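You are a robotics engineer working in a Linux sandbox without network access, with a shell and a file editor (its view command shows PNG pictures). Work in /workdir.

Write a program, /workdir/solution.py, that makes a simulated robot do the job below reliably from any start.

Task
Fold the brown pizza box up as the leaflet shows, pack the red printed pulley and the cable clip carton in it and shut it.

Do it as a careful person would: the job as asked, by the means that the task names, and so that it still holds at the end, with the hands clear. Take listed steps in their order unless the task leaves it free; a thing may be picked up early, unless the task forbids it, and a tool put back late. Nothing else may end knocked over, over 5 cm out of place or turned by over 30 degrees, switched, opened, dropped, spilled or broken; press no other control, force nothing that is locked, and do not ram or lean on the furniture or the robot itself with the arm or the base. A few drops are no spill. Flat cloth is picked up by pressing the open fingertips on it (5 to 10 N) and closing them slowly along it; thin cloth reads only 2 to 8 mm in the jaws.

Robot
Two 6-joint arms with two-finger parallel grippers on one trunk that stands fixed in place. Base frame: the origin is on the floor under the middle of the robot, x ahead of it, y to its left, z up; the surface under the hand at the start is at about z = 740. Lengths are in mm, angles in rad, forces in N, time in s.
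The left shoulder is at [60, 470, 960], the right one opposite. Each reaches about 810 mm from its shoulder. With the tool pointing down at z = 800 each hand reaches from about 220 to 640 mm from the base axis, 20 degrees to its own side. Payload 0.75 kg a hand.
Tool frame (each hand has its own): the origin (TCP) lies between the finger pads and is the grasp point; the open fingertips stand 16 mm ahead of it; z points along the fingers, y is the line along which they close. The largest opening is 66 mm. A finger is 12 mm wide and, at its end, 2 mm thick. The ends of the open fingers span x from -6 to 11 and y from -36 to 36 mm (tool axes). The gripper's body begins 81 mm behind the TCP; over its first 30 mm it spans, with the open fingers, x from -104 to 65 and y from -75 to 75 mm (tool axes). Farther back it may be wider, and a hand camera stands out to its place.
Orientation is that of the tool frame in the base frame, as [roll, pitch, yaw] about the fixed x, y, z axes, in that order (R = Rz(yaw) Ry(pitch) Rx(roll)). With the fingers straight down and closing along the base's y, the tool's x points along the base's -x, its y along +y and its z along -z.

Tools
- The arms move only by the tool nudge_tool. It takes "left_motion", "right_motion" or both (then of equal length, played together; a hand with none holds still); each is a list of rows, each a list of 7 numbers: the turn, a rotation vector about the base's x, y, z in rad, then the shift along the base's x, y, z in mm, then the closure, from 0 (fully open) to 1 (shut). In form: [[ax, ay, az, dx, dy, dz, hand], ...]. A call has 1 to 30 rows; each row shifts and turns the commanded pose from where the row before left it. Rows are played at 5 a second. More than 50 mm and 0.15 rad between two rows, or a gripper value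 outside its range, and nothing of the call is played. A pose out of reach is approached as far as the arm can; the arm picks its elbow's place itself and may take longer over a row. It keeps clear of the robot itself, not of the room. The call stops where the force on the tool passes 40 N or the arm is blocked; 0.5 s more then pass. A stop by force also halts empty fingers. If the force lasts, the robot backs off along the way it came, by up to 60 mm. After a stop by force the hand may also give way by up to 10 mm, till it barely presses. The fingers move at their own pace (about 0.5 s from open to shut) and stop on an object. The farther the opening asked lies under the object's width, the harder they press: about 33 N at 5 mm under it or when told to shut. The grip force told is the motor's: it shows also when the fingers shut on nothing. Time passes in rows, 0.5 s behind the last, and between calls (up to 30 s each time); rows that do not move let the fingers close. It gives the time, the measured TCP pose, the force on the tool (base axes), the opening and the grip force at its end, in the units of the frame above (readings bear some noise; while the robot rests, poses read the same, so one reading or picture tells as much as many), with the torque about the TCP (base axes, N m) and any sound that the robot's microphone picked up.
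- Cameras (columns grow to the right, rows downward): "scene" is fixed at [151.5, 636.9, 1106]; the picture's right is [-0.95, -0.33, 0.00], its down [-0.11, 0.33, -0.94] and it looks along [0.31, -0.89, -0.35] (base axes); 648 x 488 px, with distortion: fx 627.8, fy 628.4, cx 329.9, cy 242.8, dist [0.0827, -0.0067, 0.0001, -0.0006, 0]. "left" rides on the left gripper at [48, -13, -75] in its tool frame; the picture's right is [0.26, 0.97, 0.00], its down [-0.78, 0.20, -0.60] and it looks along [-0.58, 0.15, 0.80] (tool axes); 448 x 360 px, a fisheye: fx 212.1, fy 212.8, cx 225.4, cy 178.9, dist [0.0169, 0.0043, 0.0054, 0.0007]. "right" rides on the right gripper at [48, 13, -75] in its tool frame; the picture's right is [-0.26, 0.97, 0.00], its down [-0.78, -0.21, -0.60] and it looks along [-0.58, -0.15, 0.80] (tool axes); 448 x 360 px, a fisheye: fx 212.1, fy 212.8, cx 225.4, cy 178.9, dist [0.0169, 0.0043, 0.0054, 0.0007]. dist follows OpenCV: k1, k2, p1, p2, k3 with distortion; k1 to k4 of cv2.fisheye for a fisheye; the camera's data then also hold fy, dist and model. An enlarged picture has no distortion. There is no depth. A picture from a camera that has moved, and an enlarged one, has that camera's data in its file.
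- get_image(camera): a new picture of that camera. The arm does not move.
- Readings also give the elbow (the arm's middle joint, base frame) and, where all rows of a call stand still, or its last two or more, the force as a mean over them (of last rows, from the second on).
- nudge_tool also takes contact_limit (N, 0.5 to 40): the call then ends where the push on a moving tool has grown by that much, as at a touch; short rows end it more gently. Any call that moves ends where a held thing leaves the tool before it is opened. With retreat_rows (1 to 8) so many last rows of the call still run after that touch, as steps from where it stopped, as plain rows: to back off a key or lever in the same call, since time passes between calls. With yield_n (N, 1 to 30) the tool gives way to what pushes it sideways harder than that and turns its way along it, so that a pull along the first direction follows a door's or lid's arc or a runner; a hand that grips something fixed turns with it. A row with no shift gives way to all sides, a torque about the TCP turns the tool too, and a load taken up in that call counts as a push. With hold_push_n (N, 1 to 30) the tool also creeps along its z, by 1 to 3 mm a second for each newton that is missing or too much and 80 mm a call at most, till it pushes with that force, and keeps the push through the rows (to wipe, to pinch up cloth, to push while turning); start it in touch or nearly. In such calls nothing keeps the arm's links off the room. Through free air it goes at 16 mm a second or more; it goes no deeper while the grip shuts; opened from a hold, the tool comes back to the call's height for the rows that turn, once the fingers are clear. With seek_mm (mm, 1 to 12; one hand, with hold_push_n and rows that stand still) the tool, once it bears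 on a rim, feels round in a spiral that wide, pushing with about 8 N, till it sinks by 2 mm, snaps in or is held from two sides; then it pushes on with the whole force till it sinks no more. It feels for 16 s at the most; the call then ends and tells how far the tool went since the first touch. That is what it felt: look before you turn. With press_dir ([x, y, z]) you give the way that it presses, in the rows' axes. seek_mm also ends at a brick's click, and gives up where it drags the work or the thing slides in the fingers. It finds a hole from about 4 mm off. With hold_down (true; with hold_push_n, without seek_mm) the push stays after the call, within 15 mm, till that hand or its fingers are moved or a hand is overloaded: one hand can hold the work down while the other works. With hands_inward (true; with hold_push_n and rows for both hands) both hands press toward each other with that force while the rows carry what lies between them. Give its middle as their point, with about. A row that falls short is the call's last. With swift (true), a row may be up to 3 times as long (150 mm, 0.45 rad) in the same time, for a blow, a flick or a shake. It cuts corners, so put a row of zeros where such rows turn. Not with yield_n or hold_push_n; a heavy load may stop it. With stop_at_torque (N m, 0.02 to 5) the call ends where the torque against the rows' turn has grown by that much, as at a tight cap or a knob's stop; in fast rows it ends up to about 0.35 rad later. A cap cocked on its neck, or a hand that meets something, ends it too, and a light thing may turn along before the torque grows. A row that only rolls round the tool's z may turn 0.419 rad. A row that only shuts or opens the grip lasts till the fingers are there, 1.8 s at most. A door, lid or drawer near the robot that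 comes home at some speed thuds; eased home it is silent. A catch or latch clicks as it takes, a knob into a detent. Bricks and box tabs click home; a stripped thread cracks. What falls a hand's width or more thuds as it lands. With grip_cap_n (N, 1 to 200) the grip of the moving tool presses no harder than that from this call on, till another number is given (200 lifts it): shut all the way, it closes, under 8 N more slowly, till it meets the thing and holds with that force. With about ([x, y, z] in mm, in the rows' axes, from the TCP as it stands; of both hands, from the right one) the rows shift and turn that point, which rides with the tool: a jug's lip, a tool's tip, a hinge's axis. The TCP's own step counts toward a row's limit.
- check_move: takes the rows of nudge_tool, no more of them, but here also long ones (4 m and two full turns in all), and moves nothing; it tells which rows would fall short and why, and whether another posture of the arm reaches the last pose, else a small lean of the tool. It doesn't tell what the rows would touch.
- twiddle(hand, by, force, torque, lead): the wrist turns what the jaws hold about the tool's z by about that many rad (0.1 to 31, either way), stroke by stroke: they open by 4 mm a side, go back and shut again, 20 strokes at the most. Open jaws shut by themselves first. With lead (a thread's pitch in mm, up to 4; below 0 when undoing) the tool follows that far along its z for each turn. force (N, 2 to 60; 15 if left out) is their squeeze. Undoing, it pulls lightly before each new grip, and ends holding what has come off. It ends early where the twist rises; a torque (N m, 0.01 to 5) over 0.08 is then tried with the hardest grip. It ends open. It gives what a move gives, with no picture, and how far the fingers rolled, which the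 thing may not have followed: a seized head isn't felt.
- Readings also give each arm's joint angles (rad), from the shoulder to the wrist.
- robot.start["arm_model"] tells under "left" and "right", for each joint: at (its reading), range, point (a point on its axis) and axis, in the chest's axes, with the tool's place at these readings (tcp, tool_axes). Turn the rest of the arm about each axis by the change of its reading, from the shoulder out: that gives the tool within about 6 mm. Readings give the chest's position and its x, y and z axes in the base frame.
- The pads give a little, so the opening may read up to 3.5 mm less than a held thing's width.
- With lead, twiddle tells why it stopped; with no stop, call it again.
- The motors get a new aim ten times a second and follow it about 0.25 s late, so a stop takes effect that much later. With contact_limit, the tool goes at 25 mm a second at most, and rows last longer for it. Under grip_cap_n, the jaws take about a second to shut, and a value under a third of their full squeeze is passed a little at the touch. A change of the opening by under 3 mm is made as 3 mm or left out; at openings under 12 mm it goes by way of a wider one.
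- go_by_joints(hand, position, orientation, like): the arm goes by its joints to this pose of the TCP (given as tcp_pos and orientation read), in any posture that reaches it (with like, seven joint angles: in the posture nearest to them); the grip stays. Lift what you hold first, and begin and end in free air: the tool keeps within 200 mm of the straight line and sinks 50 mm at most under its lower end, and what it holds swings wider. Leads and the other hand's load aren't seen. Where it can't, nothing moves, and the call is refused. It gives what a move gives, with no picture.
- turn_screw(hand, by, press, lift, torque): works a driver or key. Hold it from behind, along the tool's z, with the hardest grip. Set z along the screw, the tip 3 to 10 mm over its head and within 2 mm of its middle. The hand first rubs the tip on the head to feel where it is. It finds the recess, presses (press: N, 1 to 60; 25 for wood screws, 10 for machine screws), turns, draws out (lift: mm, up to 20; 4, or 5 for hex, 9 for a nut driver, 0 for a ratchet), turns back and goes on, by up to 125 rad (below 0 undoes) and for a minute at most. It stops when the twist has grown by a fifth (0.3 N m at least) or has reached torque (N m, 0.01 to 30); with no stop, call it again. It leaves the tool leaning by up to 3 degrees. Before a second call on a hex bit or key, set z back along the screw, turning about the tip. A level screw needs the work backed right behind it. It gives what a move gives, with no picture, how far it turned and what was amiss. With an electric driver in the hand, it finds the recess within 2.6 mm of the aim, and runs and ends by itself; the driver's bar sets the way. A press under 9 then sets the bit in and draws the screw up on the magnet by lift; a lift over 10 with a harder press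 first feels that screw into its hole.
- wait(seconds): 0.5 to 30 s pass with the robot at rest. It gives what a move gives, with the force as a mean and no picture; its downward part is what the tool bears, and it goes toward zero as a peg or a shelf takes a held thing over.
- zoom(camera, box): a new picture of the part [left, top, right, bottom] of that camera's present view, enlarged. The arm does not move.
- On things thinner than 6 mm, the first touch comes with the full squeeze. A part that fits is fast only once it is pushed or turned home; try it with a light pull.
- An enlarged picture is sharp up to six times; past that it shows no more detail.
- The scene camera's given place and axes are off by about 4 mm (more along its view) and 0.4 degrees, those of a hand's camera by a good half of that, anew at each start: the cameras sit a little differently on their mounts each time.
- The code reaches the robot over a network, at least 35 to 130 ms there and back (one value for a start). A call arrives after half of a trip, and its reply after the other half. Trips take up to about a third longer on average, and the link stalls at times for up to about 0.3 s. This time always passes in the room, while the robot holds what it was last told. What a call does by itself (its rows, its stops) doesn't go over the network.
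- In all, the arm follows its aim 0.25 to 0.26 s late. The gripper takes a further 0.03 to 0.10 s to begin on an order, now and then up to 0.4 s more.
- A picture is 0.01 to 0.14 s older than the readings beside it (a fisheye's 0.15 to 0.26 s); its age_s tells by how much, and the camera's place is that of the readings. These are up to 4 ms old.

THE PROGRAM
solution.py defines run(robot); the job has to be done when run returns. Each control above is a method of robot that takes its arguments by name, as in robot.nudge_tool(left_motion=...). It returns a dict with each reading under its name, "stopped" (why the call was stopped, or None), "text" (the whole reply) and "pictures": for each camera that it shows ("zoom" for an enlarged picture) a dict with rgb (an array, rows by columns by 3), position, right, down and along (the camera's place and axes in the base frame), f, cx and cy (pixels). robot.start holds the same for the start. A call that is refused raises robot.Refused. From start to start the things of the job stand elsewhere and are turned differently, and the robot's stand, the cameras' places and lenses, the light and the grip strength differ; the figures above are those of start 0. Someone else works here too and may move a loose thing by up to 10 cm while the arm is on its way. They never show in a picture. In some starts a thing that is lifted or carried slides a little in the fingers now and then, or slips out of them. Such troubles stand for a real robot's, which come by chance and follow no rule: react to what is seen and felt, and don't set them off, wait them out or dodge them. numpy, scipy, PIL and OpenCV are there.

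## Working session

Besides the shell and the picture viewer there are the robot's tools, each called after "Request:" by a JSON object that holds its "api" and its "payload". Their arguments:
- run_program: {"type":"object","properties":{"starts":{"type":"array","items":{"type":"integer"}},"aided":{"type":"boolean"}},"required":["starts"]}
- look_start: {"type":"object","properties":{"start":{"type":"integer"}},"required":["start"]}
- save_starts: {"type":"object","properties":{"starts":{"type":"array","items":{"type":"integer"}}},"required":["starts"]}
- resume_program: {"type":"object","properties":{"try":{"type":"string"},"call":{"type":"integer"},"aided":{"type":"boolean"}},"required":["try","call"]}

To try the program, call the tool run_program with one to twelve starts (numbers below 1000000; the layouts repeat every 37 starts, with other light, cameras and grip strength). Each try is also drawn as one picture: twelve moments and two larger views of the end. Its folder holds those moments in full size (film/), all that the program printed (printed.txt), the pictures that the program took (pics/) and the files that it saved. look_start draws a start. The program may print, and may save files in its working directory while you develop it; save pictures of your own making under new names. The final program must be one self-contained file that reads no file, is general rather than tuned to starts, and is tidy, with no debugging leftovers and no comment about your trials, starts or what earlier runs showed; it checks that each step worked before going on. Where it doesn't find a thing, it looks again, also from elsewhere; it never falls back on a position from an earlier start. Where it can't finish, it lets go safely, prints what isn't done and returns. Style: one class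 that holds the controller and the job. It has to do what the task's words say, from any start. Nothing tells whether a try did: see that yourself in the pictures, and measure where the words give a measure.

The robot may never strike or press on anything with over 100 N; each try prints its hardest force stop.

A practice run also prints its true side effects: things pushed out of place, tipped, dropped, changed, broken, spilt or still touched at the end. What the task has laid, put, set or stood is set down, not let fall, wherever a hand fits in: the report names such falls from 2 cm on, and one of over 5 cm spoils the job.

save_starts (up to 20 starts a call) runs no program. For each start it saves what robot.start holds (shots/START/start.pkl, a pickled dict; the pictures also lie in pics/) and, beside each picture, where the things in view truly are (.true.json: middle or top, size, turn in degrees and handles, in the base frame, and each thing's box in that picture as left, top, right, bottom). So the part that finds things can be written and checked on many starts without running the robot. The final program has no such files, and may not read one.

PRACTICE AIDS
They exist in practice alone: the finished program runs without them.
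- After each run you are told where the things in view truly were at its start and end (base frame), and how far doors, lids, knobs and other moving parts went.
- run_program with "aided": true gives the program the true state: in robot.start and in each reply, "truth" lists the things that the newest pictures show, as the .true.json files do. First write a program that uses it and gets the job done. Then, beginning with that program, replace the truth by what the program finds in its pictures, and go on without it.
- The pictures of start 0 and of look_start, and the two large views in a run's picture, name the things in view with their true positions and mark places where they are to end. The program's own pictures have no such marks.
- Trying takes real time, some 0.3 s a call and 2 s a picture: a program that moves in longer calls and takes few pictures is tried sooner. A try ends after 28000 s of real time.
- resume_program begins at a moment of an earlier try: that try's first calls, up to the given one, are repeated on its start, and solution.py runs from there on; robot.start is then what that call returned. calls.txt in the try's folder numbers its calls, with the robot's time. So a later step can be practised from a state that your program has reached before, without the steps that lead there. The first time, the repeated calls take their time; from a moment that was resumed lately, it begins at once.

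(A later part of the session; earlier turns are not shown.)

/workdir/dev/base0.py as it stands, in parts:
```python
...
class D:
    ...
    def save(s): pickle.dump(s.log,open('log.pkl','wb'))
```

```bash
cd /workdir; ls; ls dev; wc -l dev/*.py
```

```text
dev
lg
m1.png
m2.png
m3.png
pics
runs
shots
solution.py
start0
an1.py
base0.py
e1.py
e2.py
harness.py
kin0.py
mk.py
p1_head.py
p2_motion.py
p3_vision.py
t1.py
vis0.py
   14 dev/an1.py
   41 dev/base0.py
   10 dev/e1.py
   26 dev/e2.py
   50 dev/harness.py
   19 dev/kin0.py
   13 dev/mk.py
  146 dev/p1_head.py
  156 dev/p2_motion.py
  199 dev/p3_vision.py
   16 dev/t1.py
   48 dev/vis0.py
  738 total
```

```bash
cd /workdir/dev; cat p1_head.py p2_motion.py
```

```text
"""Fold the pizza box as its leaflet shows, pack the pulley and the carton, and shut it.

Lengths are in mm, forces in N. The box frame has its origin under the middle of the box's floor,
X toward the far side wall and Y toward the front wall.
"""
from types import SimpleNamespace

import cv2
import numpy as np
from scipy.spatial.transform import Rotation

HANDS = ("left", "right")
TABLE = 740.0
CARD = 2.6
EX, EY, EZ = np.eye(3)

# The arms: joints in use, their dead band from friction (rad) and their stiffness (N mm / rad).
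JOINTS = [0, 1, 3, 4, 5, 6]
DEAD_BAND = np.array([3.0, 11.5, 7.0, 3.0, 4.0, 2.0]) * 1e-3
STIFFNESS = np.array([250.0, 260.0, 400.0, 70.0, 140.0, 40.0]) * 1e3
SPAN = 66.0
TIP = np.array([4.0, 0.0, 16.0])


def mirrored(half):
    return half + [(-x, y) for x, y in reversed(half)]


# The blank lying flat: panel -> parent, a point of its crease, the axis that folds it up, its outline.
PANELS = {
    "floor": (None, (0, 0), EZ, mirrored([(81.5, -86.6), (81.5, 86.6)])),
    "front": ("floor", (0, 86.6), EX, mirrored([(81.5, 86.6), (81.5, 135.6)])),
    "rim": ("front", (0, 135.6), EX, mirrored([(78.7, 135.6), (78.7, 142.5)])),
    "inner": ("rim", (0, 142.5), EX, mirrored([(78.7, 142.5), (75.5, 189.1), (61.5, 189.1), (60, 192),
                                               (28.5, 192), (27, 189.1)])),
    "back": ("floor", (0, -86.6), -EX, mirrored([(81.5, -135.7), (81.5, -86.6)])),
    "lid": ("back", (0, -135.7), -EX, mirrored([(77.4, -298.7), (77.4, -135.7)])),
    "flap": ("lid", (0, -298.7), -EX, mirrored([(60.5, -339), (72, -298.7)])),
}
SIDES = {"near": -1, "far": 1}
for _side, _sign in SIDES.items():
    for _part, _parent, _crease, _axis, _outline in (
        ("wall", "floor", (81.5, 0), -_sign * EY, [(81.5, -83.3), (130.5, -83.3), (130.5, 83.3), (81.5, 83.3)]),
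        ("front ear", _side + " wall", (0, 83.3), EX,
         [(84.5, 83.3), (128.5, 83.3), (128.5, 122.3), (118, 142.6), (84.5, 142.6)]),
        ("back ear", _side + " wall", (0, -83.3), -EX,
         [(84.5, -140.3), (118.5, -140.3), (128.5, -120.5), (128.5, -83.3), (84.5, -83.3)]),
        ("wing", "lid", (77.4, 0), -_sign * EY,
         [(77.4, -290.9), (118, -276.4), (118, -187.4), (110, -171), (100, -156), (89, -146.5), (77.4, -141.8)]),
    ):
        PANELS[f"{_side} {_part}"] = (_parent, (_sign * _crease[0], _crease[1]), _axis,
                                      [(_sign * x, y) for x, y in _outline][::_sign])

# The estimate: the box's x, y and yaw, each crease's angle, and for each hand the offsets of its joints
# and of its camera on the mount. The last six numbers take up the play of the arm in a single picture.
CREASE = {name: 2 + index for index, name in enumerate(PANELS) if index}
OFFSETS = {"left": slice(17, 23), "right": slice(29, 35)}
MOUNT = {"left": slice(23, 29), "right": slice(35, 41)}
PLAY = slice(41, 47)


class Trouble(Exception):
    """A step that can't be finished."""


def unit(v):
    v = np.asarray(v, float)
    return v / np.linalg.norm(v)


def spin(vector):
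    return cv2.Rodrigues(np.asarray(vector, float))[0]


def turn(axis, degrees):
    return spin(np.asarray(axis, float) * np.radians(degrees))


def rotvec(matrix):
    return Rotation.from_matrix(matrix).as_rotvec()


def frame(rotation=np.eye(3), position=(0, 0, 0)):
    pose = np.eye(4)
    pose[:3, :3], pose[:3, 3] = rotation, position
    return pose


def carry(pose, points):
    return np.asarray(points, float) @ pose[:3, :3].T + pose[:3, 3]


def nudged(pose, twist):
    return frame(spin(twist[3:]) @ pose[:3, :3], pose[:3, 3] + twist[:3])


def twist_between(a, b):
    return np.r_[b[:3, 3] - a[:3, 3], rotvec(b[:3, :3] @ a[:3, :3].T)]


def attitude(yaw, lean_x=0.0, lean_y=0.0):
    """Fingers down, closing along Y turned by yaw, the wrist leaning toward +X and +Y (degrees)."""
    return turn(EX, -lean_y) @ turn(EY, lean_x) @ turn(EZ, yaw) @ np.diag([-1.0, 1.0, -1.0])


def project(lens, points):
    """Pixels of points given in the axes of a fisheye camera."""
    radius = np.hypot(points[..., 0], points[..., 1]) + 1e-9
    angle = np.arctan2(radius, points[..., 2])
    bent = angle * np.polyval([*lens["dist"][3::-1], 1], angle ** 2) / radius
    return points[..., :2] * bent[..., None] * (lens["f"], lens["fy"]) + (lens["cx"], lens["cy"])


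def sample(image, pixels):
    pixels = np.clip(pixels, -9, 2000).astype(np.float32)
    return cv2.remap(image, pixels[..., 0], pixels[..., 1], cv2.INTER_LINEAR)


def strongest_step(image, usable, pixels, normals, reach, least, most=np.inf):
    """Along each normal, how far off the image drops most steeply, and whether that is a clear edge."""
    offsets = np.arange(-reach - 2, reach + 2.01, 0.5)
    line = pixels[:, None] + normals[:, None] * offsets[:, None]
    values, valid = sample(image, line), sample(usable, line) > 0.99
    drop = (values[:, :-6] - values[:, 6:]) * (valid[:, :-6] & valid[:, 3:-3] & valid[:, 6:])
    drop[drop > most] = 0
    nearness = 1 - 0.3 * (offsets[4:-4] / reach) ** 2
    best, row = (drop[:, 1:-1] * nearness).argmax(1) + 1, np.arange(len(pixels))
    before, peak, after = drop[row, best - 1], drop[row, best], drop[row, best + 1]
    fine = np.clip(0.25 * (before - after) / np.minimum(before - 2 * peak + after, -1e-6), -0.5, 0.5)
    return offsets[best + 3] + fine, (peak > least) & (before > 0) & (after > 0)


def along_outline(outline, step):
    """Points along a counter-clockwise outline, with their tangents and outward normals."""
    outline, found = np.array(outline, float), []
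    for a, b in zip(outline, np.roll(outline, -1, 0)):
        length = np.linalg.norm(b - a)
        if length > 8:
            count, (tx, ty) = max(1, int(length / step)), (b - a) / length
            for share in (np.arange(count) + 0.5) / count:
                found.append([[*(a + (b - a) * share), CARD / 2], [tx, ty, 0], [ty, -tx, 0]])
    return np.array(found).reshape(-1, 3, 3)


EDGES = {name: along_outline(panel[3], 6) for name, panel in PANELS.items()}


class Job:
    def __init__(self, robot):
        self.robot = robot
        self.reading = robot.start
        self.arms = {hand: self.make_arm(hand) for hand in HANDS}
        self.start_estimate()
        for hand, arm in self.arms.items():
            arm.goal = self.pose(hand)

    # ------------------------------------------------------------------ the arms

    def make_arm(self, hand):
        model, chest = self.reading["arm_model"][hand], np.array(self.reading["chest position"])
        axes = np.array(model["axis"])[JOINTS]
        home = np.array(model["at"])[JOINTS]
        tool = Rotation.from_matrix(np.array(model["tool_axes"]).T).as_matrix()
        return SimpleNamespace(
            home=home, limits=np.array(model["range"])[JOINTS], points=np.array(model["point"])[JOINTS] + chest,
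            axes=axes / np.linalg.norm(axes, axis=1)[:, None], tool=frame(tool, np.array(model["tcp"]) + chest),
            joints=home, command=self.read_pose(hand), goal=None, heading=np.zeros(6), bias=np.zeros(6),
            push=np.zeros(3), width=SPAN)

    def read_pose(self, hand):
        rotation = Rotation.from_euler("xyz", self.reading[hand + "_orientation"]).as_matrix()
        return frame(rotation, self.reading[hand + "_tcp_pos"])

    def read_joints(self, hand):
        return np.array(self.reading[hand + "_joint angles"])[JOINTS]

    def force(self, hand):
        return np.array(self.reading[hand + "_force"])

    def forward(self, hand, joints):
        """The tool's pose and Jacobian at these joint angles."""
        arm, pose, axes, points = self.arms[hand], np.eye(4), [], []
        for axis, point, angle in zip(arm.axes, arm.points, joints - arm.home):
            axes.append(pose[:3, :3] @ axis)
            points.append(carry(pose, point))
            rotation = spin(axis * angle)
            pose = pose @ frame(rotation, point - rotation @ point)
        pose, axes = pose @ arm.tool, np.array(axes)
        return pose, np.vstack([np.cross(axes, pose[:3, 3] - points).T, axes.T])

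    def inverse(self, hand, pose, joints):
        """Joint angles for a pose, sought from the given ones; their Jacobian; what is missing in mm."""
        scale = np.array([1, 1, 1, 200, 200, 200.0])
        for _ in range(30):
            now, jacobian = self.forward(hand, joints)
            error = twist_between(now, pose) * scale
            if np.abs(error).max() < 0.02:
                break
            weighted = jacobian * scale[:, None]
            step = np.linalg.solve(weighted.T @ weighted + 9 * np.eye(6), weighted.T @ error)
            joints = joints + step * min(1, 0.3 / np.abs(step).max())
        return joints, jacobian, np.abs(error).max()

    def pose(self, hand):
        """Where the tool truly is, by its reading and the offsets found for its joints."""
        jacobian = self.forward(hand, self.read_joints(hand))[1]
        return nudged(self.read_pose(hand), jacobian @ self.joint_offsets(hand))

    def tip(self, hand, finger=0):
        """A fingertip (finger -1 or 1), or the point between both, in the box frame."""
        point = TIP + EY * finger * self.reading[hand + "_gripper_width"] / 2
        return carry(np.linalg.inv(self.box_frame()) @ self.pose(hand), point)

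    def aim(self, point, rotation, width=0.0, finger=0, stride=45.0, push=(0, 0, 0), base=None):
        """A waypoint that brings a fingertip to a point of the box frame, pushing with a force."""
        base = self.box_frame() if base is None else base
        position = np.asarray(point, float) - rotation @ (TIP + EY * finger * width / 2)
        return SimpleNamespace(pose=base @ frame(rotation, position), width=width, stride=stride,
                               push=base[:3, :3] @ np.asarray(push, float))

    def shifted(self, hand, shift=(0, 0, 0), width=None, stride=45.0, push=(0, 0, 0)):
        """A waypoint at the hand's present goal, shifted along the box frame's axes."""
        arm, axes = self.arms[hand], self.box_frame()[:3, :3]
        return SimpleNamespace(pose=nudged(arm.goal, np.r_[axes @ shift, 0, 0, 0]), stride=stride,
                               width=arm.width if width is None else width, push=axes @ np.asarray(push, float))

    def rows_for(self, hand, waypoints):
        """Rows through the waypoints, leading each joint by its friction, its sag and the push."""
        arm, rows = self.arms[hand], []
        for point in waypoints:
            start, start_push, way = arm.goal, arm.push, twist_between(arm.goal, point.pose)
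            count = int(max(1, np.ceil(np.linalg.norm(way[:3]) / point.stride - 0.01),
                            np.ceil(np.linalg.norm(way[3:]) / 0.13)))
            for share in np.arange(1, count + 1) / count:
                pose = nudged(start, way * share)
                joints, jacobian, missing = self.inverse(hand, pose, arm.joints)
                if missing > 3 or (joints < arm.limits[:, 0]).any() or (joints > arm.limits[:, 1]).any():
                    raise Trouble(f"the {hand} hand can't reach {pose[:3, 3].round()}")
                arm.heading = np.clip(arm.heading + (joints - arm.joints) / 0.0015, -1, 1)
                arm.joints, arm.goal, arm.push = joints, pose, start_push + (point.push - start_push) * share
                lead = (arm.bias + DEAD_BAND * arm.heading - self.joint_offsets(hand)
                        + jacobian[:3].T @ arm.push / STIFFNESS)
                command = nudged(pose, jacobian @ lead)
                step = twist_between(arm.command, command)
                parts = int(max(1, np.ceil(np.linalg.norm(step[:3]) / 49.5), np.ceil(np.linalg.norm(step[3:]) / 0.148)))
                rows += [[*(step[3:] / parts), *(step[:3] / parts), 1 - point.width / SPAN]] * parts
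                arm.command = command
            arm.width = point.width
        return [[float(value) for value in row] for row in rows]

    def move(self, tracks, free=False, **options):
        """Play waypoints (hand -> list) together. Returns False where the robot ended the move early."""
        saved = {hand: dict(vars(self.arms[hand])) for hand in tracks}
        try:
            rows = {hand: self.rows_for(hand, waypoints) for hand, waypoints in tracks.items()}
        except Trouble:
            for hand in tracks:
                vars(self.arms[hand]).update(saved[hand])
            raise
        count = max(map(len, rows.values()))
        for hand, listed in rows.items():
            listed += [[0.0] * 6 + listed[-1][6:]] * (count - len(listed))
        for first in range(0, count, 30):
            motion = {hand + "_motion": listed[first:first + 30] for hand, listed in rows.items()}
            self.reading = self.robot.nudge_tool(**motion, **options)
            if self.reading["stopped"] or "short by" in self.reading["text"]:
                for hand in tracks:
                    self.start_afresh(hand)
                return False
        for hand in tracks if free else ():
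            self.learn_sag(hand)
        return True

    def start_afresh(self, hand):
        """After a stop the robot's command is the measured pose."""
        arm = self.arms[hand]
        arm.command, arm.goal, arm.joints = self.read_pose(hand), self.pose(hand), self.read_joints(hand)
        arm.heading, arm.push = np.zeros(6), np.zeros(3)

    def learn_sag(self, hand):
        arm = self.arms[hand]
        jacobian = self.forward(hand, arm.joints)[1] * np.array([1, 1, 1, 200, 200, 200.0])[:, None]
        error = twist_between(self.pose(hand), arm.goal) * [1, 1, 1, 200, 200, 200]
        arm.bias = arm.bias + 0.7 * np.linalg.solve(jacobian.T @ jacobian + 900 * np.eye(6), jacobian.T @ error)

    def lag(self, hand):
        """How far the tool is from its goal, along the box frame's axes."""
        return self.box_frame()[:3, :3].T @ (self.pose(hand)[:3, 3] - self.arms[hand].goal[:3, 3])

    def touch_down(self, hand, height, push, finger=0):
        """Lower a fingertip onto a surface at about this height of the box frame and keep pushing on it."""
        arm, before, press = self.arms[hand], self.force(hand)[2], (0, 0, -push)
        gap = self.tip(hand, finger)[2] - self.lag(hand)[2] - height
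        self.move({hand: [self.shifted(hand, (0, 0, -gap), stride=12), self.shifted(hand, (0, 0, -gap), push=press)]})
        for _ in range(5):
            if self.force(hand)[2] - before > 0.5 * push + 1:
                lag = self.lag(hand)
                if lag[2] > 1.2:
                    self.move({hand: [self.shifted(hand, lag, push=press)]})
                return self.tip(hand, finger)[2]
            self.move({hand: [self.shifted(hand, (0, 0, -2), push=press)]})
        raise Trouble(f"the {hand} hand finds nothing to bear on")
```

```bash
cd /workdir/dev; cat p3_vision.py harness.py mk.py e2.py
```

```text
    # ------------------------------------------------------------------ seeing

    def start_estimate(self):
        self.state = np.zeros(47)
        hand = [0.006, 0.008, 0.008, 0.025, 0.025, 0.06] + [2.5] * 3 + [0.004] * 3
        self.spread = np.diag(np.array([1, 1, 1] + [0.05] * 14 + hand + hand + [1] * 6, float) ** 2)

    def joint_offsets(self, hand):
        return self.state[OFFSETS[hand]]

    def box_frame(self, state=None):
        x, y, yaw = (self.state if state is None else state)[:3]
        return frame(turn(EZ, yaw), (x, y, TABLE))

    def angle(self, panel):
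        return self.state[CREASE[panel]]

    def loosen(self, indices, sigmas):
        """Admit that these numbers of the estimate may have changed."""
        indices = np.arange(len(self.state))[indices]
        self.spread[indices, indices] += np.square(sigmas)

    def expect(self, angles, sigma):
        """Take creases to stand at about these angles from now on."""
        for panel, angle in angles.items():
            index = CREASE[panel]
            self.spread[index], self.spread[:, index] = 0, 0
            self.state[index], self.spread[index, index] = angle, sigma ** 2

    def folded(self, state=None, **angles):
        """For each panel, the transform from the flat blank to its place in the box frame."""
        state, poses = self.state if state is None else state, {"floor": np.eye(4)}
        for name, index in CREASE.items():
            parent, crease, axis, _ = PANELS[name]
            rotation, point = turn(axis, angles.get(name, state[index])), np.array([*crease, CARD / 2])
            poses[name] = poses[parent] @ frame(rotation, point - rotation @ point)
        return poses

    def picture(self, hand):
        """A picture of a hand's camera, with what the fits need of it."""
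        shot = self.robot.get_image(camera=hand)["pictures"][hand]
        return self.prepared(hand, shot)

    def prepared(self, hand, shot):
        rgb = shot["rgb"].astype(np.float32) + 4
        bright = rgb.max(2)
        dark = (cv2.GaussianBlur(bright, (0, 0), 1) < 0.36 * np.percentile(bright, 80)).astype(np.uint8)
        dark = cv2.dilate(cv2.morphologyEx(dark, cv2.MORPH_OPEN, np.ones((5, 5))), np.ones((5, 5)))
        axes = Rotation.from_matrix(np.column_stack([shot["right"], shot["down"], shot["along"]])).as_matrix()
        tool = self.read_pose(hand)
        return SimpleNamespace(
            hand=hand, lens=shot, rgb=rgb, tool=tool, mount=np.linalg.inv(tool) @ frame(axes, shot["position"]),
            jacobian=self.forward(hand, self.read_joints(hand))[1], width=self.reading[hand + "_gripper_width"],
            brown=cv2.GaussianBlur(np.log(rgb[..., 0] / rgb[..., 2]), (0, 0), 0.8),
            light=cv2.GaussianBlur(np.log(rgb.mean(2)), (0, 0), 0.6), usable=(1 - dark).astype(np.float32))

    def camera(self, view, state=None):
        """The camera's true pose in the base frame."""
        state = self.state if state is None else state
        tool = nudged(view.tool, view.jacobian @ state[OFFSETS[view.hand]] + state[PLAY])
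        return tool @ nudged(view.mount, state[MOUNT[view.hand]])

    def box_to_camera(self, view, state=None):
        return np.linalg.inv(self.camera(view, state)) @ self.box_frame(state)

    def in_camera(self, view, names, points, state):
        """Points of the flat blank, each on its named panel, in the camera's axes."""
        to_camera, placed = self.box_to_camera(view, state), np.empty_like(points)
        for name, pose in self.folded(state).items():
            placed[names == name] = carry(to_camera @ pose, points[names == name])
        return placed

    def box_mask(self, view, state=None):
        """Where the box shows in the picture, by the estimate."""
        to_camera, mask = self.box_to_camera(view, state), np.zeros(view.brown.shape, np.uint8)
        for name, pose in self.folded(state).items():
            corners = np.array(PANELS[name][3], float)
            ring = np.concatenate([np.linspace(a, b, 8, endpoint=False) for a, b in zip(corners, np.roll(corners, -1, 0))])
            for height in (0, CARD):
                pixels = project(view.lens, carry(to_camera @ pose, np.c_[ring, np.full(len(ring), height)]))
                cv2.fillPoly(mask, [np.round(pixels * 8).astype(np.int32)], 1, shift=3)
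        return mask.astype(np.float32)

    def silhouette(self, view, state):
        """Points of the box's outline against its background: panel, point of the blank, pixel, normal."""
        names = np.concatenate([[name] * len(edges) for name, edges in EDGES.items()])
        points, tangents, outward = np.concatenate(list(EDGES.values())).transpose(1, 0, 2)

        def pixels_of(places):
            return project(view.lens, self.in_camera(view, names, places, state))

        pixels = pixels_of(points)
        normals = (pixels_of(points + tangents) - pixels)[:, ::-1] * (1, -1)
        long_enough = np.linalg.norm(normals, axis=1) > 0.15
        normals /= np.linalg.norm(normals, axis=1)[:, None] + 1e-9
        mask = self.box_mask(view, state)
        normals *= np.where(sample(mask, (pixels + 5 * normals)[None])[0]
                            > sample(mask, (pixels - 5 * normals)[None])[0], -1, 1)[:, None]
        outer_face = np.sign(((pixels_of(points + EZ) - pixels) * normals).sum(1))
        points = points + np.outer(outer_face, EZ) * CARD / 2
        pixels = pixels_of(points)
        across = pixels[:, None] + normals[:, None] * np.array([-3, 2, 4])[:, None]
        inside, beside, beyond = sample(mask, across).T
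        keep = (inside > 0.5) & (beside < 0.1) & (beyond < 0.1) & long_enough & (sample(view.usable, across).min(1) > 0.99)
        return names[keep], points[keep], pixels[keep], normals[keep]

    def fit(self, view, reaches, measure):
        """Refine the estimate on edges that measure(state, reach) finds; returns the share that fits."""
        self.spread[PLAY], self.spread[:, PLAY], self.state[PLAY] = 0, 0, 0
        self.loosen(PLAY, [0.5] * 3 + [0.003] * 3)
        prior, state, knowledge = self.state, self.state.copy(), np.linalg.inv(self.spread)
        steps = np.r_[[0.05] * 17, [1e-4] * 6 + [0.05] * 3 + [1e-4] * 3 + [1e-4] * 6 + [0.05] * 3 + [1e-4] * 3,
                      [0.05] * 3 + [1e-4] * 3]
        active = np.r_[:17, OFFSETS[view.hand], MOUNT[view.hand], PLAY]
        for reach in reaches:
            residuals, expected = measure(state, reach)
            misfit = residuals(state)
            if len(misfit) < 12:
                return 0.0
            slopes = np.zeros((len(misfit), len(state)))
            for index in active:
                slopes[:, index] = (residuals(state + np.eye(len(state))[index] * steps[index]) - misfit) / steps[index]
            change = np.zeros(len(state))
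            for _ in range(5):
                weights = 1 / (1 + ((misfit + slopes @ change) / (reach / 5)) ** 2) / max(1.0, reach / 4) ** 2
                normal = knowledge + slopes.T @ (slopes * weights[:, None])
                change = -np.linalg.solve(normal, slopes.T @ (weights * misfit) + knowledge @ (state - prior))
            state = state + change
        share = np.sum(np.abs(residuals(state)) < 1.2) / expected
        if share > 0.45:
            self.state, self.spread = state, np.linalg.inv(normal)
        return share

    def fit_box(self, view, reach=12):
        def measure(state, reach):
            names, points, pixels, normals = self.silhouette(view, state)
            if not len(names):
                return lambda _: np.zeros(0), 1
            offsets, clear = strongest_step(view.brown, view.usable, pixels, normals, reach, 0.09, 1.0)
            edges = pixels + normals * offsets[:, None]
            return (lambda trial: ((project(view.lens, self.in_camera(view, names, points, trial)) - edges)
                                   * normals).sum(1)[clear]), len(names)

        self.loosen(OFFSETS[view.hand], [0.001, 0.0015, 0.0015, 0.004, 0.004, 0.006])
        return self.fit(view, [r for r in (28, 20, 12, 8, 5, 3) if r <= reach], measure)

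    def fit_fingers(self, view):
        """Find the camera's place on its mount from the outline of the open fingers."""
        back, lines = np.arange(2, 34, 2.0), []
        for sign in (-1, 1):
            half, middle = view.width / 2, (4, sign * (view.width / 2 + 4), -4)
            for x, y, z in ((9 + 0.21 * back, half + 1.2 + 0.46 * back, 16 - back),
                            (-1 - 0.385 * back, half + 0.083 * back, 16 - back),
                            (np.arange(1.0, 8), np.full(7, half), np.full(7, 16))):
                line = np.c_[x, sign * y, z]
                lines.append(np.stack([line, line + (line[1] - line[0]), np.tile(middle, (len(line), 1))]))
        lines = np.concatenate(lines, 1)

        def pixels_of(points, state):
            return project(view.lens, carry(np.linalg.inv(nudged(view.mount, state[MOUNT[view.hand]])), points))

        def measure(state, reach):
            pixels, ahead, inside = pixels_of(lines, state)
            normals = (ahead - pixels)[:, ::-1] * (1, -1)
            normals *= (np.sign(((pixels - inside) * normals).sum(1)) / np.linalg.norm(normals, axis=1))[:, None]
            level = cv2.GaussianBlur(view.rgb.mean(2), (0, 0), 0.6) / np.percentile(view.rgb.mean(2), 80)
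            offsets, clear = strongest_step(-level, np.ones_like(level), pixels, normals, reach, 0.15)
            edges = pixels + normals * offsets[:, None]
            return (lambda trial: ((pixels_of(lines[0], trial) - edges) * normals).sum(1)[clear]), len(pixels)

        return self.fit(view, (12, 8, 5, 3), measure)

    def from_above(self, view, image, height, low, high, cell):
        """An image laid out on a level plane: rows run along the base's x, columns along its y."""
        x, y = np.meshgrid(np.arange(low[0], high[0], cell), np.arange(low[1], high[1], cell), indexing="ij")
        plane = np.stack([x, y, np.full(x.shape, TABLE + height)], -1)
        return sample(image, project(view.lens, carry(np.linalg.inv(self.camera(view)), plane)))

    def find_blank(self, view):
        """Search the table for the flat blank, then fit it; returns the share of its outline that fits."""
        low, high, cell, half = np.array([-250, -750]), np.array([1000, 850]), 5, 76
        brown = self.from_above(view, view.brown, CARD, low, high, cell)
        seen = self.from_above(view, view.usable, CARD, low, high, cell) > 0.99
        table, card = np.percentile(brown[90:180, 90:220][seen[90:180, 90:220]], [20, 85])
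        evidence = ((np.clip((brown - table) / (card - table), 0, 1) - 0.5) * seen * (brown < 2 * card - table))
        best = -np.inf
        for yaw in range(-180, 180, 4):
            shape = np.zeros((2 * half + 1, 2 * half + 1), np.uint8)
            for panel in PANELS.values():
                corners = np.array(panel[3]) @ turn(EZ, yaw)[:2, :2].T / cell + half
                cv2.fillPoly(shape, [np.round(corners[:, ::-1]).astype(np.int32)], 1)
            template = 2.0 * shape - cv2.dilate(shape, np.ones((11, 11)))
            scores = cv2.matchTemplate(evidence.astype(np.float32), template.astype(np.float32), cv2.TM_CCORR)
            if scores.max() > best:
                best = scores.max()
                self.state[:3] = [*(low + (np.array(np.unravel_index(scores.argmax(), scores.shape)) + half) * cell), yaw]
        self.loosen(slice(0, 3), [40, 40, 10])
        return self.fit_box(view, 20)

import pickle, time, base64, traceback, zlib
np.set_printoptions(precision=1,suppress=True,linewidth=200)
SHORT={'right side':'nS','left side':'fS','right front ear':'nFE','left front ear':'fFE','right back ear':'nBE','left back ear':'fBE','front wall':'FW','wall top':'WT','inner wall':'IW','back wall':'BW','lid':'LID','right lid wing':'nW','left lid wing':'fW','lid flap':'FL'}
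class Watchdog(BaseException): pass
class Proxy:
    def __init__(s,robot,calls,limit,simlimit):
        s._r=robot; s.start=robot.start; s.Refused=robot.Refused; s.n=calls; s.n0=calls; s.limit=limit; s.simlimit=simlimit; s.t0=robot.start.get('t',0); s.t=s.t0
        s.out=open('log.txt','w'); s.truth={}; s.pics=[]; s.note(robot.start); s.job=None; s.states={}
    def note(s,r):
        s.fresh=set()
        for t in r.get('truth') or []: s.truth[t['name']]=t; s.fresh.add(t['name'])
    def tr(s):
        b=s.truth.get('brown pizza box')
        if not b: return ''
        return 'box%s %.0f t%s '%(b['centre'],(b['yaw'])%360-180,b.get('tilt'))+' '.join('%s=%.0f'%(v,s.truth['brown pizza box '+k]['now']) for k,v in SHORT.items() if 'brown pizza box '+k in s.fresh and abs(s.truth['brown pizza box '+k]['now'])>1)
    def log(s,*a):
        print(*a,file=s.out); s.out.flush()
    def __getattr__(s,name):
        def call(**kw):
            s.n+=1
            if s.n-s.n0>s.limit or s.t-s.t0>s.simlimit: raise Watchdog('limit')
            j=s.job
            r=getattr(s._r,name)(**kw); s.note(r); s.t=r.get('t',s.t)
            if name in('get_image','zoom') and j is not None:
                s.pics.append(dict(n=s.n,cam=kw['camera'],pic=list(r['pictures'].values())[0],truth=r.get('truth'),state=s.dump()))
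                s.log('#%d pic %s'%(s.n,kw['camera']),s.tr())
            elif 't' in r and j is not None:
                old=j.reading; j.reading=r
                ex=[l for l in r['text'].split('\n') if not l.startswith(('t:','left_','right_','chest','left joints','right joints','stops so far'))]
                s.log('#%d %.0fs'%(s.n,s.t),*['%s tip%s lag%s F%s w%.0f'%(h[0].upper(),j.tip(h),j.lag(h),j.box_frame()[:3,:3].T@j.force(h),r[h+'_gripper_width']) for h in HANDS if h+'_motion' in kw or name=='wait'],s.tr(),*[('!! '+e[:200]) for e in ex])
                j.reading=old
            return r
        return call
    def dump(s):
        d={k:v for k,v in vars(s.job).items() if k!='robot' and not callable(v)}
        d['reading']={k:v for k,v in d['reading'].items() if k not in('pictures','truth')}
        return zlib.compress(pickle.dumps(d))
    def mark(s,name):
        s.states[name]=(s.n,s.dump()); s.log('== mark',name,'call',s.n); pickle.dump(s.states,open('states.pkl','wb'))
def run(robot):
    P=Proxy(robot,RESUME[0] if RESUME else 0,CALL_LIMIT,SIM_LIMIT)
    if RESUME:
        j=Job.__new__(Job); vars(j).update(pickle.loads(zlib.decompress(base64.b64decode(RESUME[1])))); j.robot=P
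    else: j=Job(P)
    P.job=j
    try: experiment(j,P)
    except BaseException as e:
        P.log(traceback.format_exc()[-900:]); print('EXC',repr(e)[:200])
    pickle.dump(P.pics,open('pics.pkl','wb'))
#!/usr/bin/env python3
# usage: mk.py experiment.py [run_folder mark]
import sys,pickle,base64,os
d='/workdir/dev/'
parts=['p1_head.py','p2_motion.py','p3_vision.py' if os.path.exists(d+'p3_vision.py') else 'p3_stub.py']+(['p4_job.py'] if os.path.exists(d+'p4_job.py') else [])
src=''.join(open(d+p).read() for p in parts)
res=None
if len(sys.argv)>2:
    import glob
    f=glob.glob('/workdir/runs/'+sys.argv[2]+'*/states.pkl')[0]
    n,b=pickle.load(open(f,'rb'))[sys.argv[3]]; res=(n,base64.b64encode(b).decode()); print('resume',f.split('/')[-2],'call',n)
src+='\nRESUME=%r\nCALL_LIMIT=400\nSIM_LIMIT=700\n'%(res,)+open(d+'harness.py').read()+open(d+sys.argv[1]).read()
compile(src,'s','exec'); open('/workdir/solution.py','w').write(src)
CALL_LIMIT=70; SIM_LIMIT=100
def look(j,P,h,reach=12):
    v=j.picture(h); sh=j.fit_box(v,reach)
    P.log('  fit',h,round(sh,2),j.state[:3],'ang',j.state[3:17].round(),'dq',(j.joint_offsets(h)*1000).round(),'tip',j.tip(h))
def experiment(j,P):
    for h in HANDS: P.log(j.fit_fingers(j.prepared(h,j.reading['pictures'][h])))
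    W=frame(position=(0,0,TABLE))
    j.move({'left':[j.aim((380,170,230),attitude(-90,0,5),66,base=W)],'right':[j.aim((380,-250,230),attitude(90,0,-5),66,base=W)]},free=True)
    P.log(j.find_blank(j.picture('left')),j.state[:3]); look(j,P,'right',28)
    H=attitude(0,-10,-35); L=attitude(-90,-8,8)
    j.move({'right':[j.aim((10,-45,90),H,66)],'left':[j.aim((-142,35,90),L,66,-1)]},free=True)
    look(j,P,'left'); look(j,P,'right')
    j.move({'right':[j.aim((10,-45,14),H)],'left':[j.aim((-142,35,12),L,66,-1)]},free=True)
    P.log(j.touch_down('right',CARD,15))
    j.loosen(slice(0,3),[2,2,.7]); look(j,P,'left')
    z0=j.touch_down('left',0,4,-1); P.log('z0',z0,j.tip('left',-1))
    look(j,P,'left')
    P.mark('a')
    def arc(a,r,**k): return j.aim((-81.5-r*np.cos(np.radians(a)),35,z0+r*np.sin(np.radians(a))),L,66,-1,stride=6,**k)
    j.move({'left':[arc(0,49,push=(0,0,-2)),arc(0,47,push=(4,0,-2))]})
    for a,r in ((8,46),(20,46),(40,44),(60,42)):
        j.move({'left':[arc(a,r,push=(4,0,0) if a<30 else (0,0,0))]})
    for a in (90,110,130):
        j.move({'left':[arc(a,40)]})
        j.move({'left':[arc(a-25,42),arc(a-45,52)]})
        j.reading=P.wait(seconds=2)
```

```bash
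cd /workdir; ./lg 010; ls runs; ls runs/010_start9 runs/010_start9/pics runs/010_start9/film; cat runs/010_start9/calls.txt | head -40
```

```text
05:06:50
/workdir/runs/010_start9
0.8717948717948718
0.9230769230769231
#1 4s L tip[379.6 170.4 228.5] lag[0.2 0.4 -1.5] F[2.6 -3.1 -0.1] w66 R tip[377.8 -250.6 230.2] lag[-1.7 -0.6 0.2] F[2.7 2.2 0.1] w66 box[393, 12, 741] -2 t0 
#2 pic left box[393, 12, 741] -2 t0 
0.8980582524271845 [406.3 26.2 -1.2]
#3 pic right box[393, 12, 741] -2 t0 
 fit right 0.87 [398.6 18.9 -3] ang [0 0 0 0 0 0 -0 0 -0 -0 -0 0 -0 -0.] dq [11 -0 -9 16 -8 9.] tip [-7.5 -261.7 233]
#4 8s L tip[-114.7 37.3 94.3] lag[-5.3 1.8 -0.2] F[-0.4 1.3 0.3] w66 R tip[7.3 -46.8 87.9] lag[-2.9 -1.7 -2] F[-1.9 -2.4 1.7] w66 box[393, 12, 741] -2 t0 
#5 pic left box[393, 12, 741] -2 t0 
 fit left 1.0 [400.5 16.8 -2.3] ang [0 0 0 0 0 0 -0 -0 -0 0 -0 0 0 -0.] dq [19 1 -4 -83 -24 -42.] tip [-119.4 40.4 93.2]
#6 pic right box[393, 12, 741] -2 t0 
 fit right 0.75 [399.5 16.1 -2] ang [0 0 0 0 0 0 -0 -0 -0 -0 -0 0 0 -0.] dq [-0 2 -10 10 -13 -24.] tip [11.6 -47.8 87.2]
#7 9s L tip[-113 36.2 18.1] lag[-3.6 0.6 1.6] F[0.4 -0.5 0.7] w66 R tip[8.9 -45.4 13.9] lag[-1.2 -0.4 -0.1] F[-1.8 -3 1.8] w0 box[393, 12, 741] -2 t0 
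#8 10s R tip[10.8 -44.3 4.1] lag[0.8 0.6 1.4] F[-6.9 -8.8 21.3] w0 box[394, 14, 741] -2 t0 
#9 11s R tip[10.8 -44.1 4.2] lag[-0 0.3 0.1] F[-3.2 -4 14.8] w0 box[394, 14, 741] -2 t0 
4.2456065362944635
#10 pic left box[394, 14, 741] -2 t0 
 fit left 1.0 [401.4 16.1 -2] ang [0 0 0 0 0 0 -0 -0 -0 0 -0 0 -0 -0.] dq [23 2 -5 -82 -23 -34.] tip [-115.1 35.8 16.5]
#11 13s L tip[-112.5 35.4 8.3] lag[-1.3 0 3.9] F[-3.3 5.7 16.7] w66 box[394, 14, 741] -2 t0 
#12 14s L tip[-113.4 36.7 8] lag[-0.8 1.2 -0.3] F[0.8 -1.1 -1.3] w66 box[394, 14, 741] -2 t0 
z0 3.576210949337163 [-146 36.1 3.6]
#13 pic left box[394, 14, 741] -2 t0 
 fit left 1.0 [401.5 16 -2] ang [0 0 0 0 0 0 -0 -0 -0 0 -0 0 -0 -0.] dq [23 2 -5 -82 -25 -34.] tip [-113.4 36.5 8.1]
== mark a call 13
#14 15s L tip[-103 33.9 7.9] lag[-7 -1.7 -0.2] F[-7.9 6.2 9.3] w66 box[394, 14, 741] -2 t0 
#15 16s L tip[-92.9 36.9 12.8] lag[1.5 1.3 -1.8] F[0.6 -2.5 -2.3] w66 box[395, 14, 741] -2 t0 
#16 17s L tip[-85.4 39 21.9] lag[6.5 3.4 -1.9] F[-0.2 -0.4 -3.7] w66 box[395, 14, 741] -2 t0 
#17 18s L tip[-80.2 38.6 32.5] lag[2.4 2.9 -3.9] F[-0.4 -0.8 -2.9] w66 box[395, 14, 741] -2 t0 
#18 20s L tip[-66.8 38.3 42.4] lag[3.1 2.7 -2.1] F[-2.1 3.1 -0.8] w66 box[395, 14, 741] -2 t0 
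#19 21s L tip[-46.4 37.7 46.8] lag[2.4 2.1 -1.4] F[-3.3 4.1 0.6] w66 box[395, 14, 741] -2 t0 
#20 23s L tip[-82.8 37.9 41.6] lag[2.9 2.2 -3.2] F[3 -5.3 -2.6] w66 box[395, 14, 741] -2 t0 
#21 26s L tip[-82.9 38.1 42] lag[2.8 2.4 -2.9] F[2.8 -4.1 -2.4] w66 R tip[9.5 -44.2 4.2] lag[0.7 0.1 0.1] F[-0.9 -1.3 14] w0 box[395, 14, 741] -2 t0 
#22 28s L tip[-31.4 38 43.5] lag[3.8 2.3 -2.2] F[-3.6 3.7 0.8] w66 box[395, 14, 741] -2 t0 
#23 30s L tip[-67.1 37.7 51] lag[3.7 2 -4.3] F[3.8 -4.6 -2.6] w66 box[395, 14, 741] -2 t0 
#24 33s L tip[-67.2 37.9 51.3] lag[3.6 2.2 -4] F[3.8 -4.5 -2] w66 R tip[9.5 -44.2 4.2] lag[0.7 0.1 0.1] F[-1.7 -2.4 14] w0 box[395, 14, 741] -2 t0 
#25 35s L tip[-20 38.5 37.4] lag[3.1 2.7 -1.4] F[-4.4 4.5 1.3] w66 box[395, 14, 741] -2 t0 
#26 37s L tip[-50 38.4 55.8] lag[3.4 2.6 -4.1] F[3.7 -3.9 -3.3] w66 box[395, 14, 741] -2 t0 
#27 40s L tip[-50.3 38.6 56.1] lag[3.1 2.8 -3.8] F[3 -3.3 -3] w66 R tip[9.5 -44.2 4.2] lag[0.7 0.1 0.1] F[-1.2 -2.2 14.4] w0 box[395, 14, 741] -2 t0 
002_start0
003_start0
004_start0
005_start0
006_start0
007_start9
008_start2
008_start9
009_start9
010_start9
runs/010_start9:
calls.txt
film
film.png
log.txt
pics
pics.pkl
printed.txt
solution.py
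states.pkl

runs/010_start9/film:
00_0s.png
01_8s.png
02_8s.png
03_13s.png
04_20s.png
05_20s.png
06_26s.png
07_26s.png
08_33s.png
09_40s.png
10_40s.png
11_40s.png

runs/010_start9/pics:
000_left.json
000_left.png
000_right.json
000_right.png
000_scene.json
000_scene.png
002_left.json
002_left.png
003_right.json
003_right.png
006_left.json
006_left.png
007_right.json
007_right.png
011_left.json
011_left.png
015_left.json
015_left.png
1 3.5 s nudge_tool
2 3.6 s get_image
3 4.2 s get_image
4 7.8 s nudge_tool
5 7.9 s get_image
6 8.1 s get_image
7 9.3 s nudge_tool
8 10.3 s nudge_tool
9 11.2 s nudge_tool
10 11.3 s get_image
11 12.7 s nudge_tool
12 13.5 s nudge_tool
13 13.6 s get_image
14 15.2 s nudge_tool
15 16.2 s nudge_tool
16 17.2 s nudge_tool
17 18.5 s nudge_tool
18 19.7 s nudge_tool
19 21.1 s nudge_tool
20 23.2 s nudge_tool
21 25.8 s wait
22 28.2 s nudge_tool
23 30.3 s nudge_tool
24 32.9 s wait
25 35.4 s nudge_tool
26 37.4 s nudge_tool
27 40.0 s wait
```

View /workdir/start0/pics/000_scene.png

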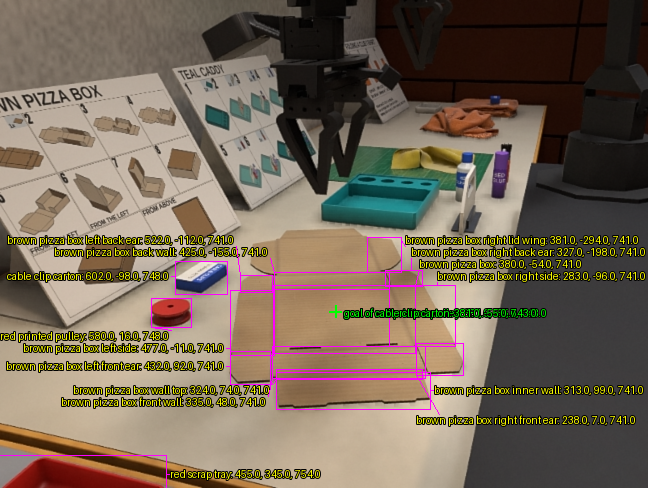

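```bash
cd /workdir; python3 -c "
from PIL import Image
a=Image.open('runs/010_start9/pics/015_left.png').resize((896,720),Image.LANCZOS)
b=Image.open('runs/010_start9/film/04_20s.png'); print(b.size)
m=Image.new('RGB',(896+b.size[0],720)); m.paste(a,(0,0)); m.paste(b,(896,0)); m.save('m1.png')"
```

```text
(640, 400)
```

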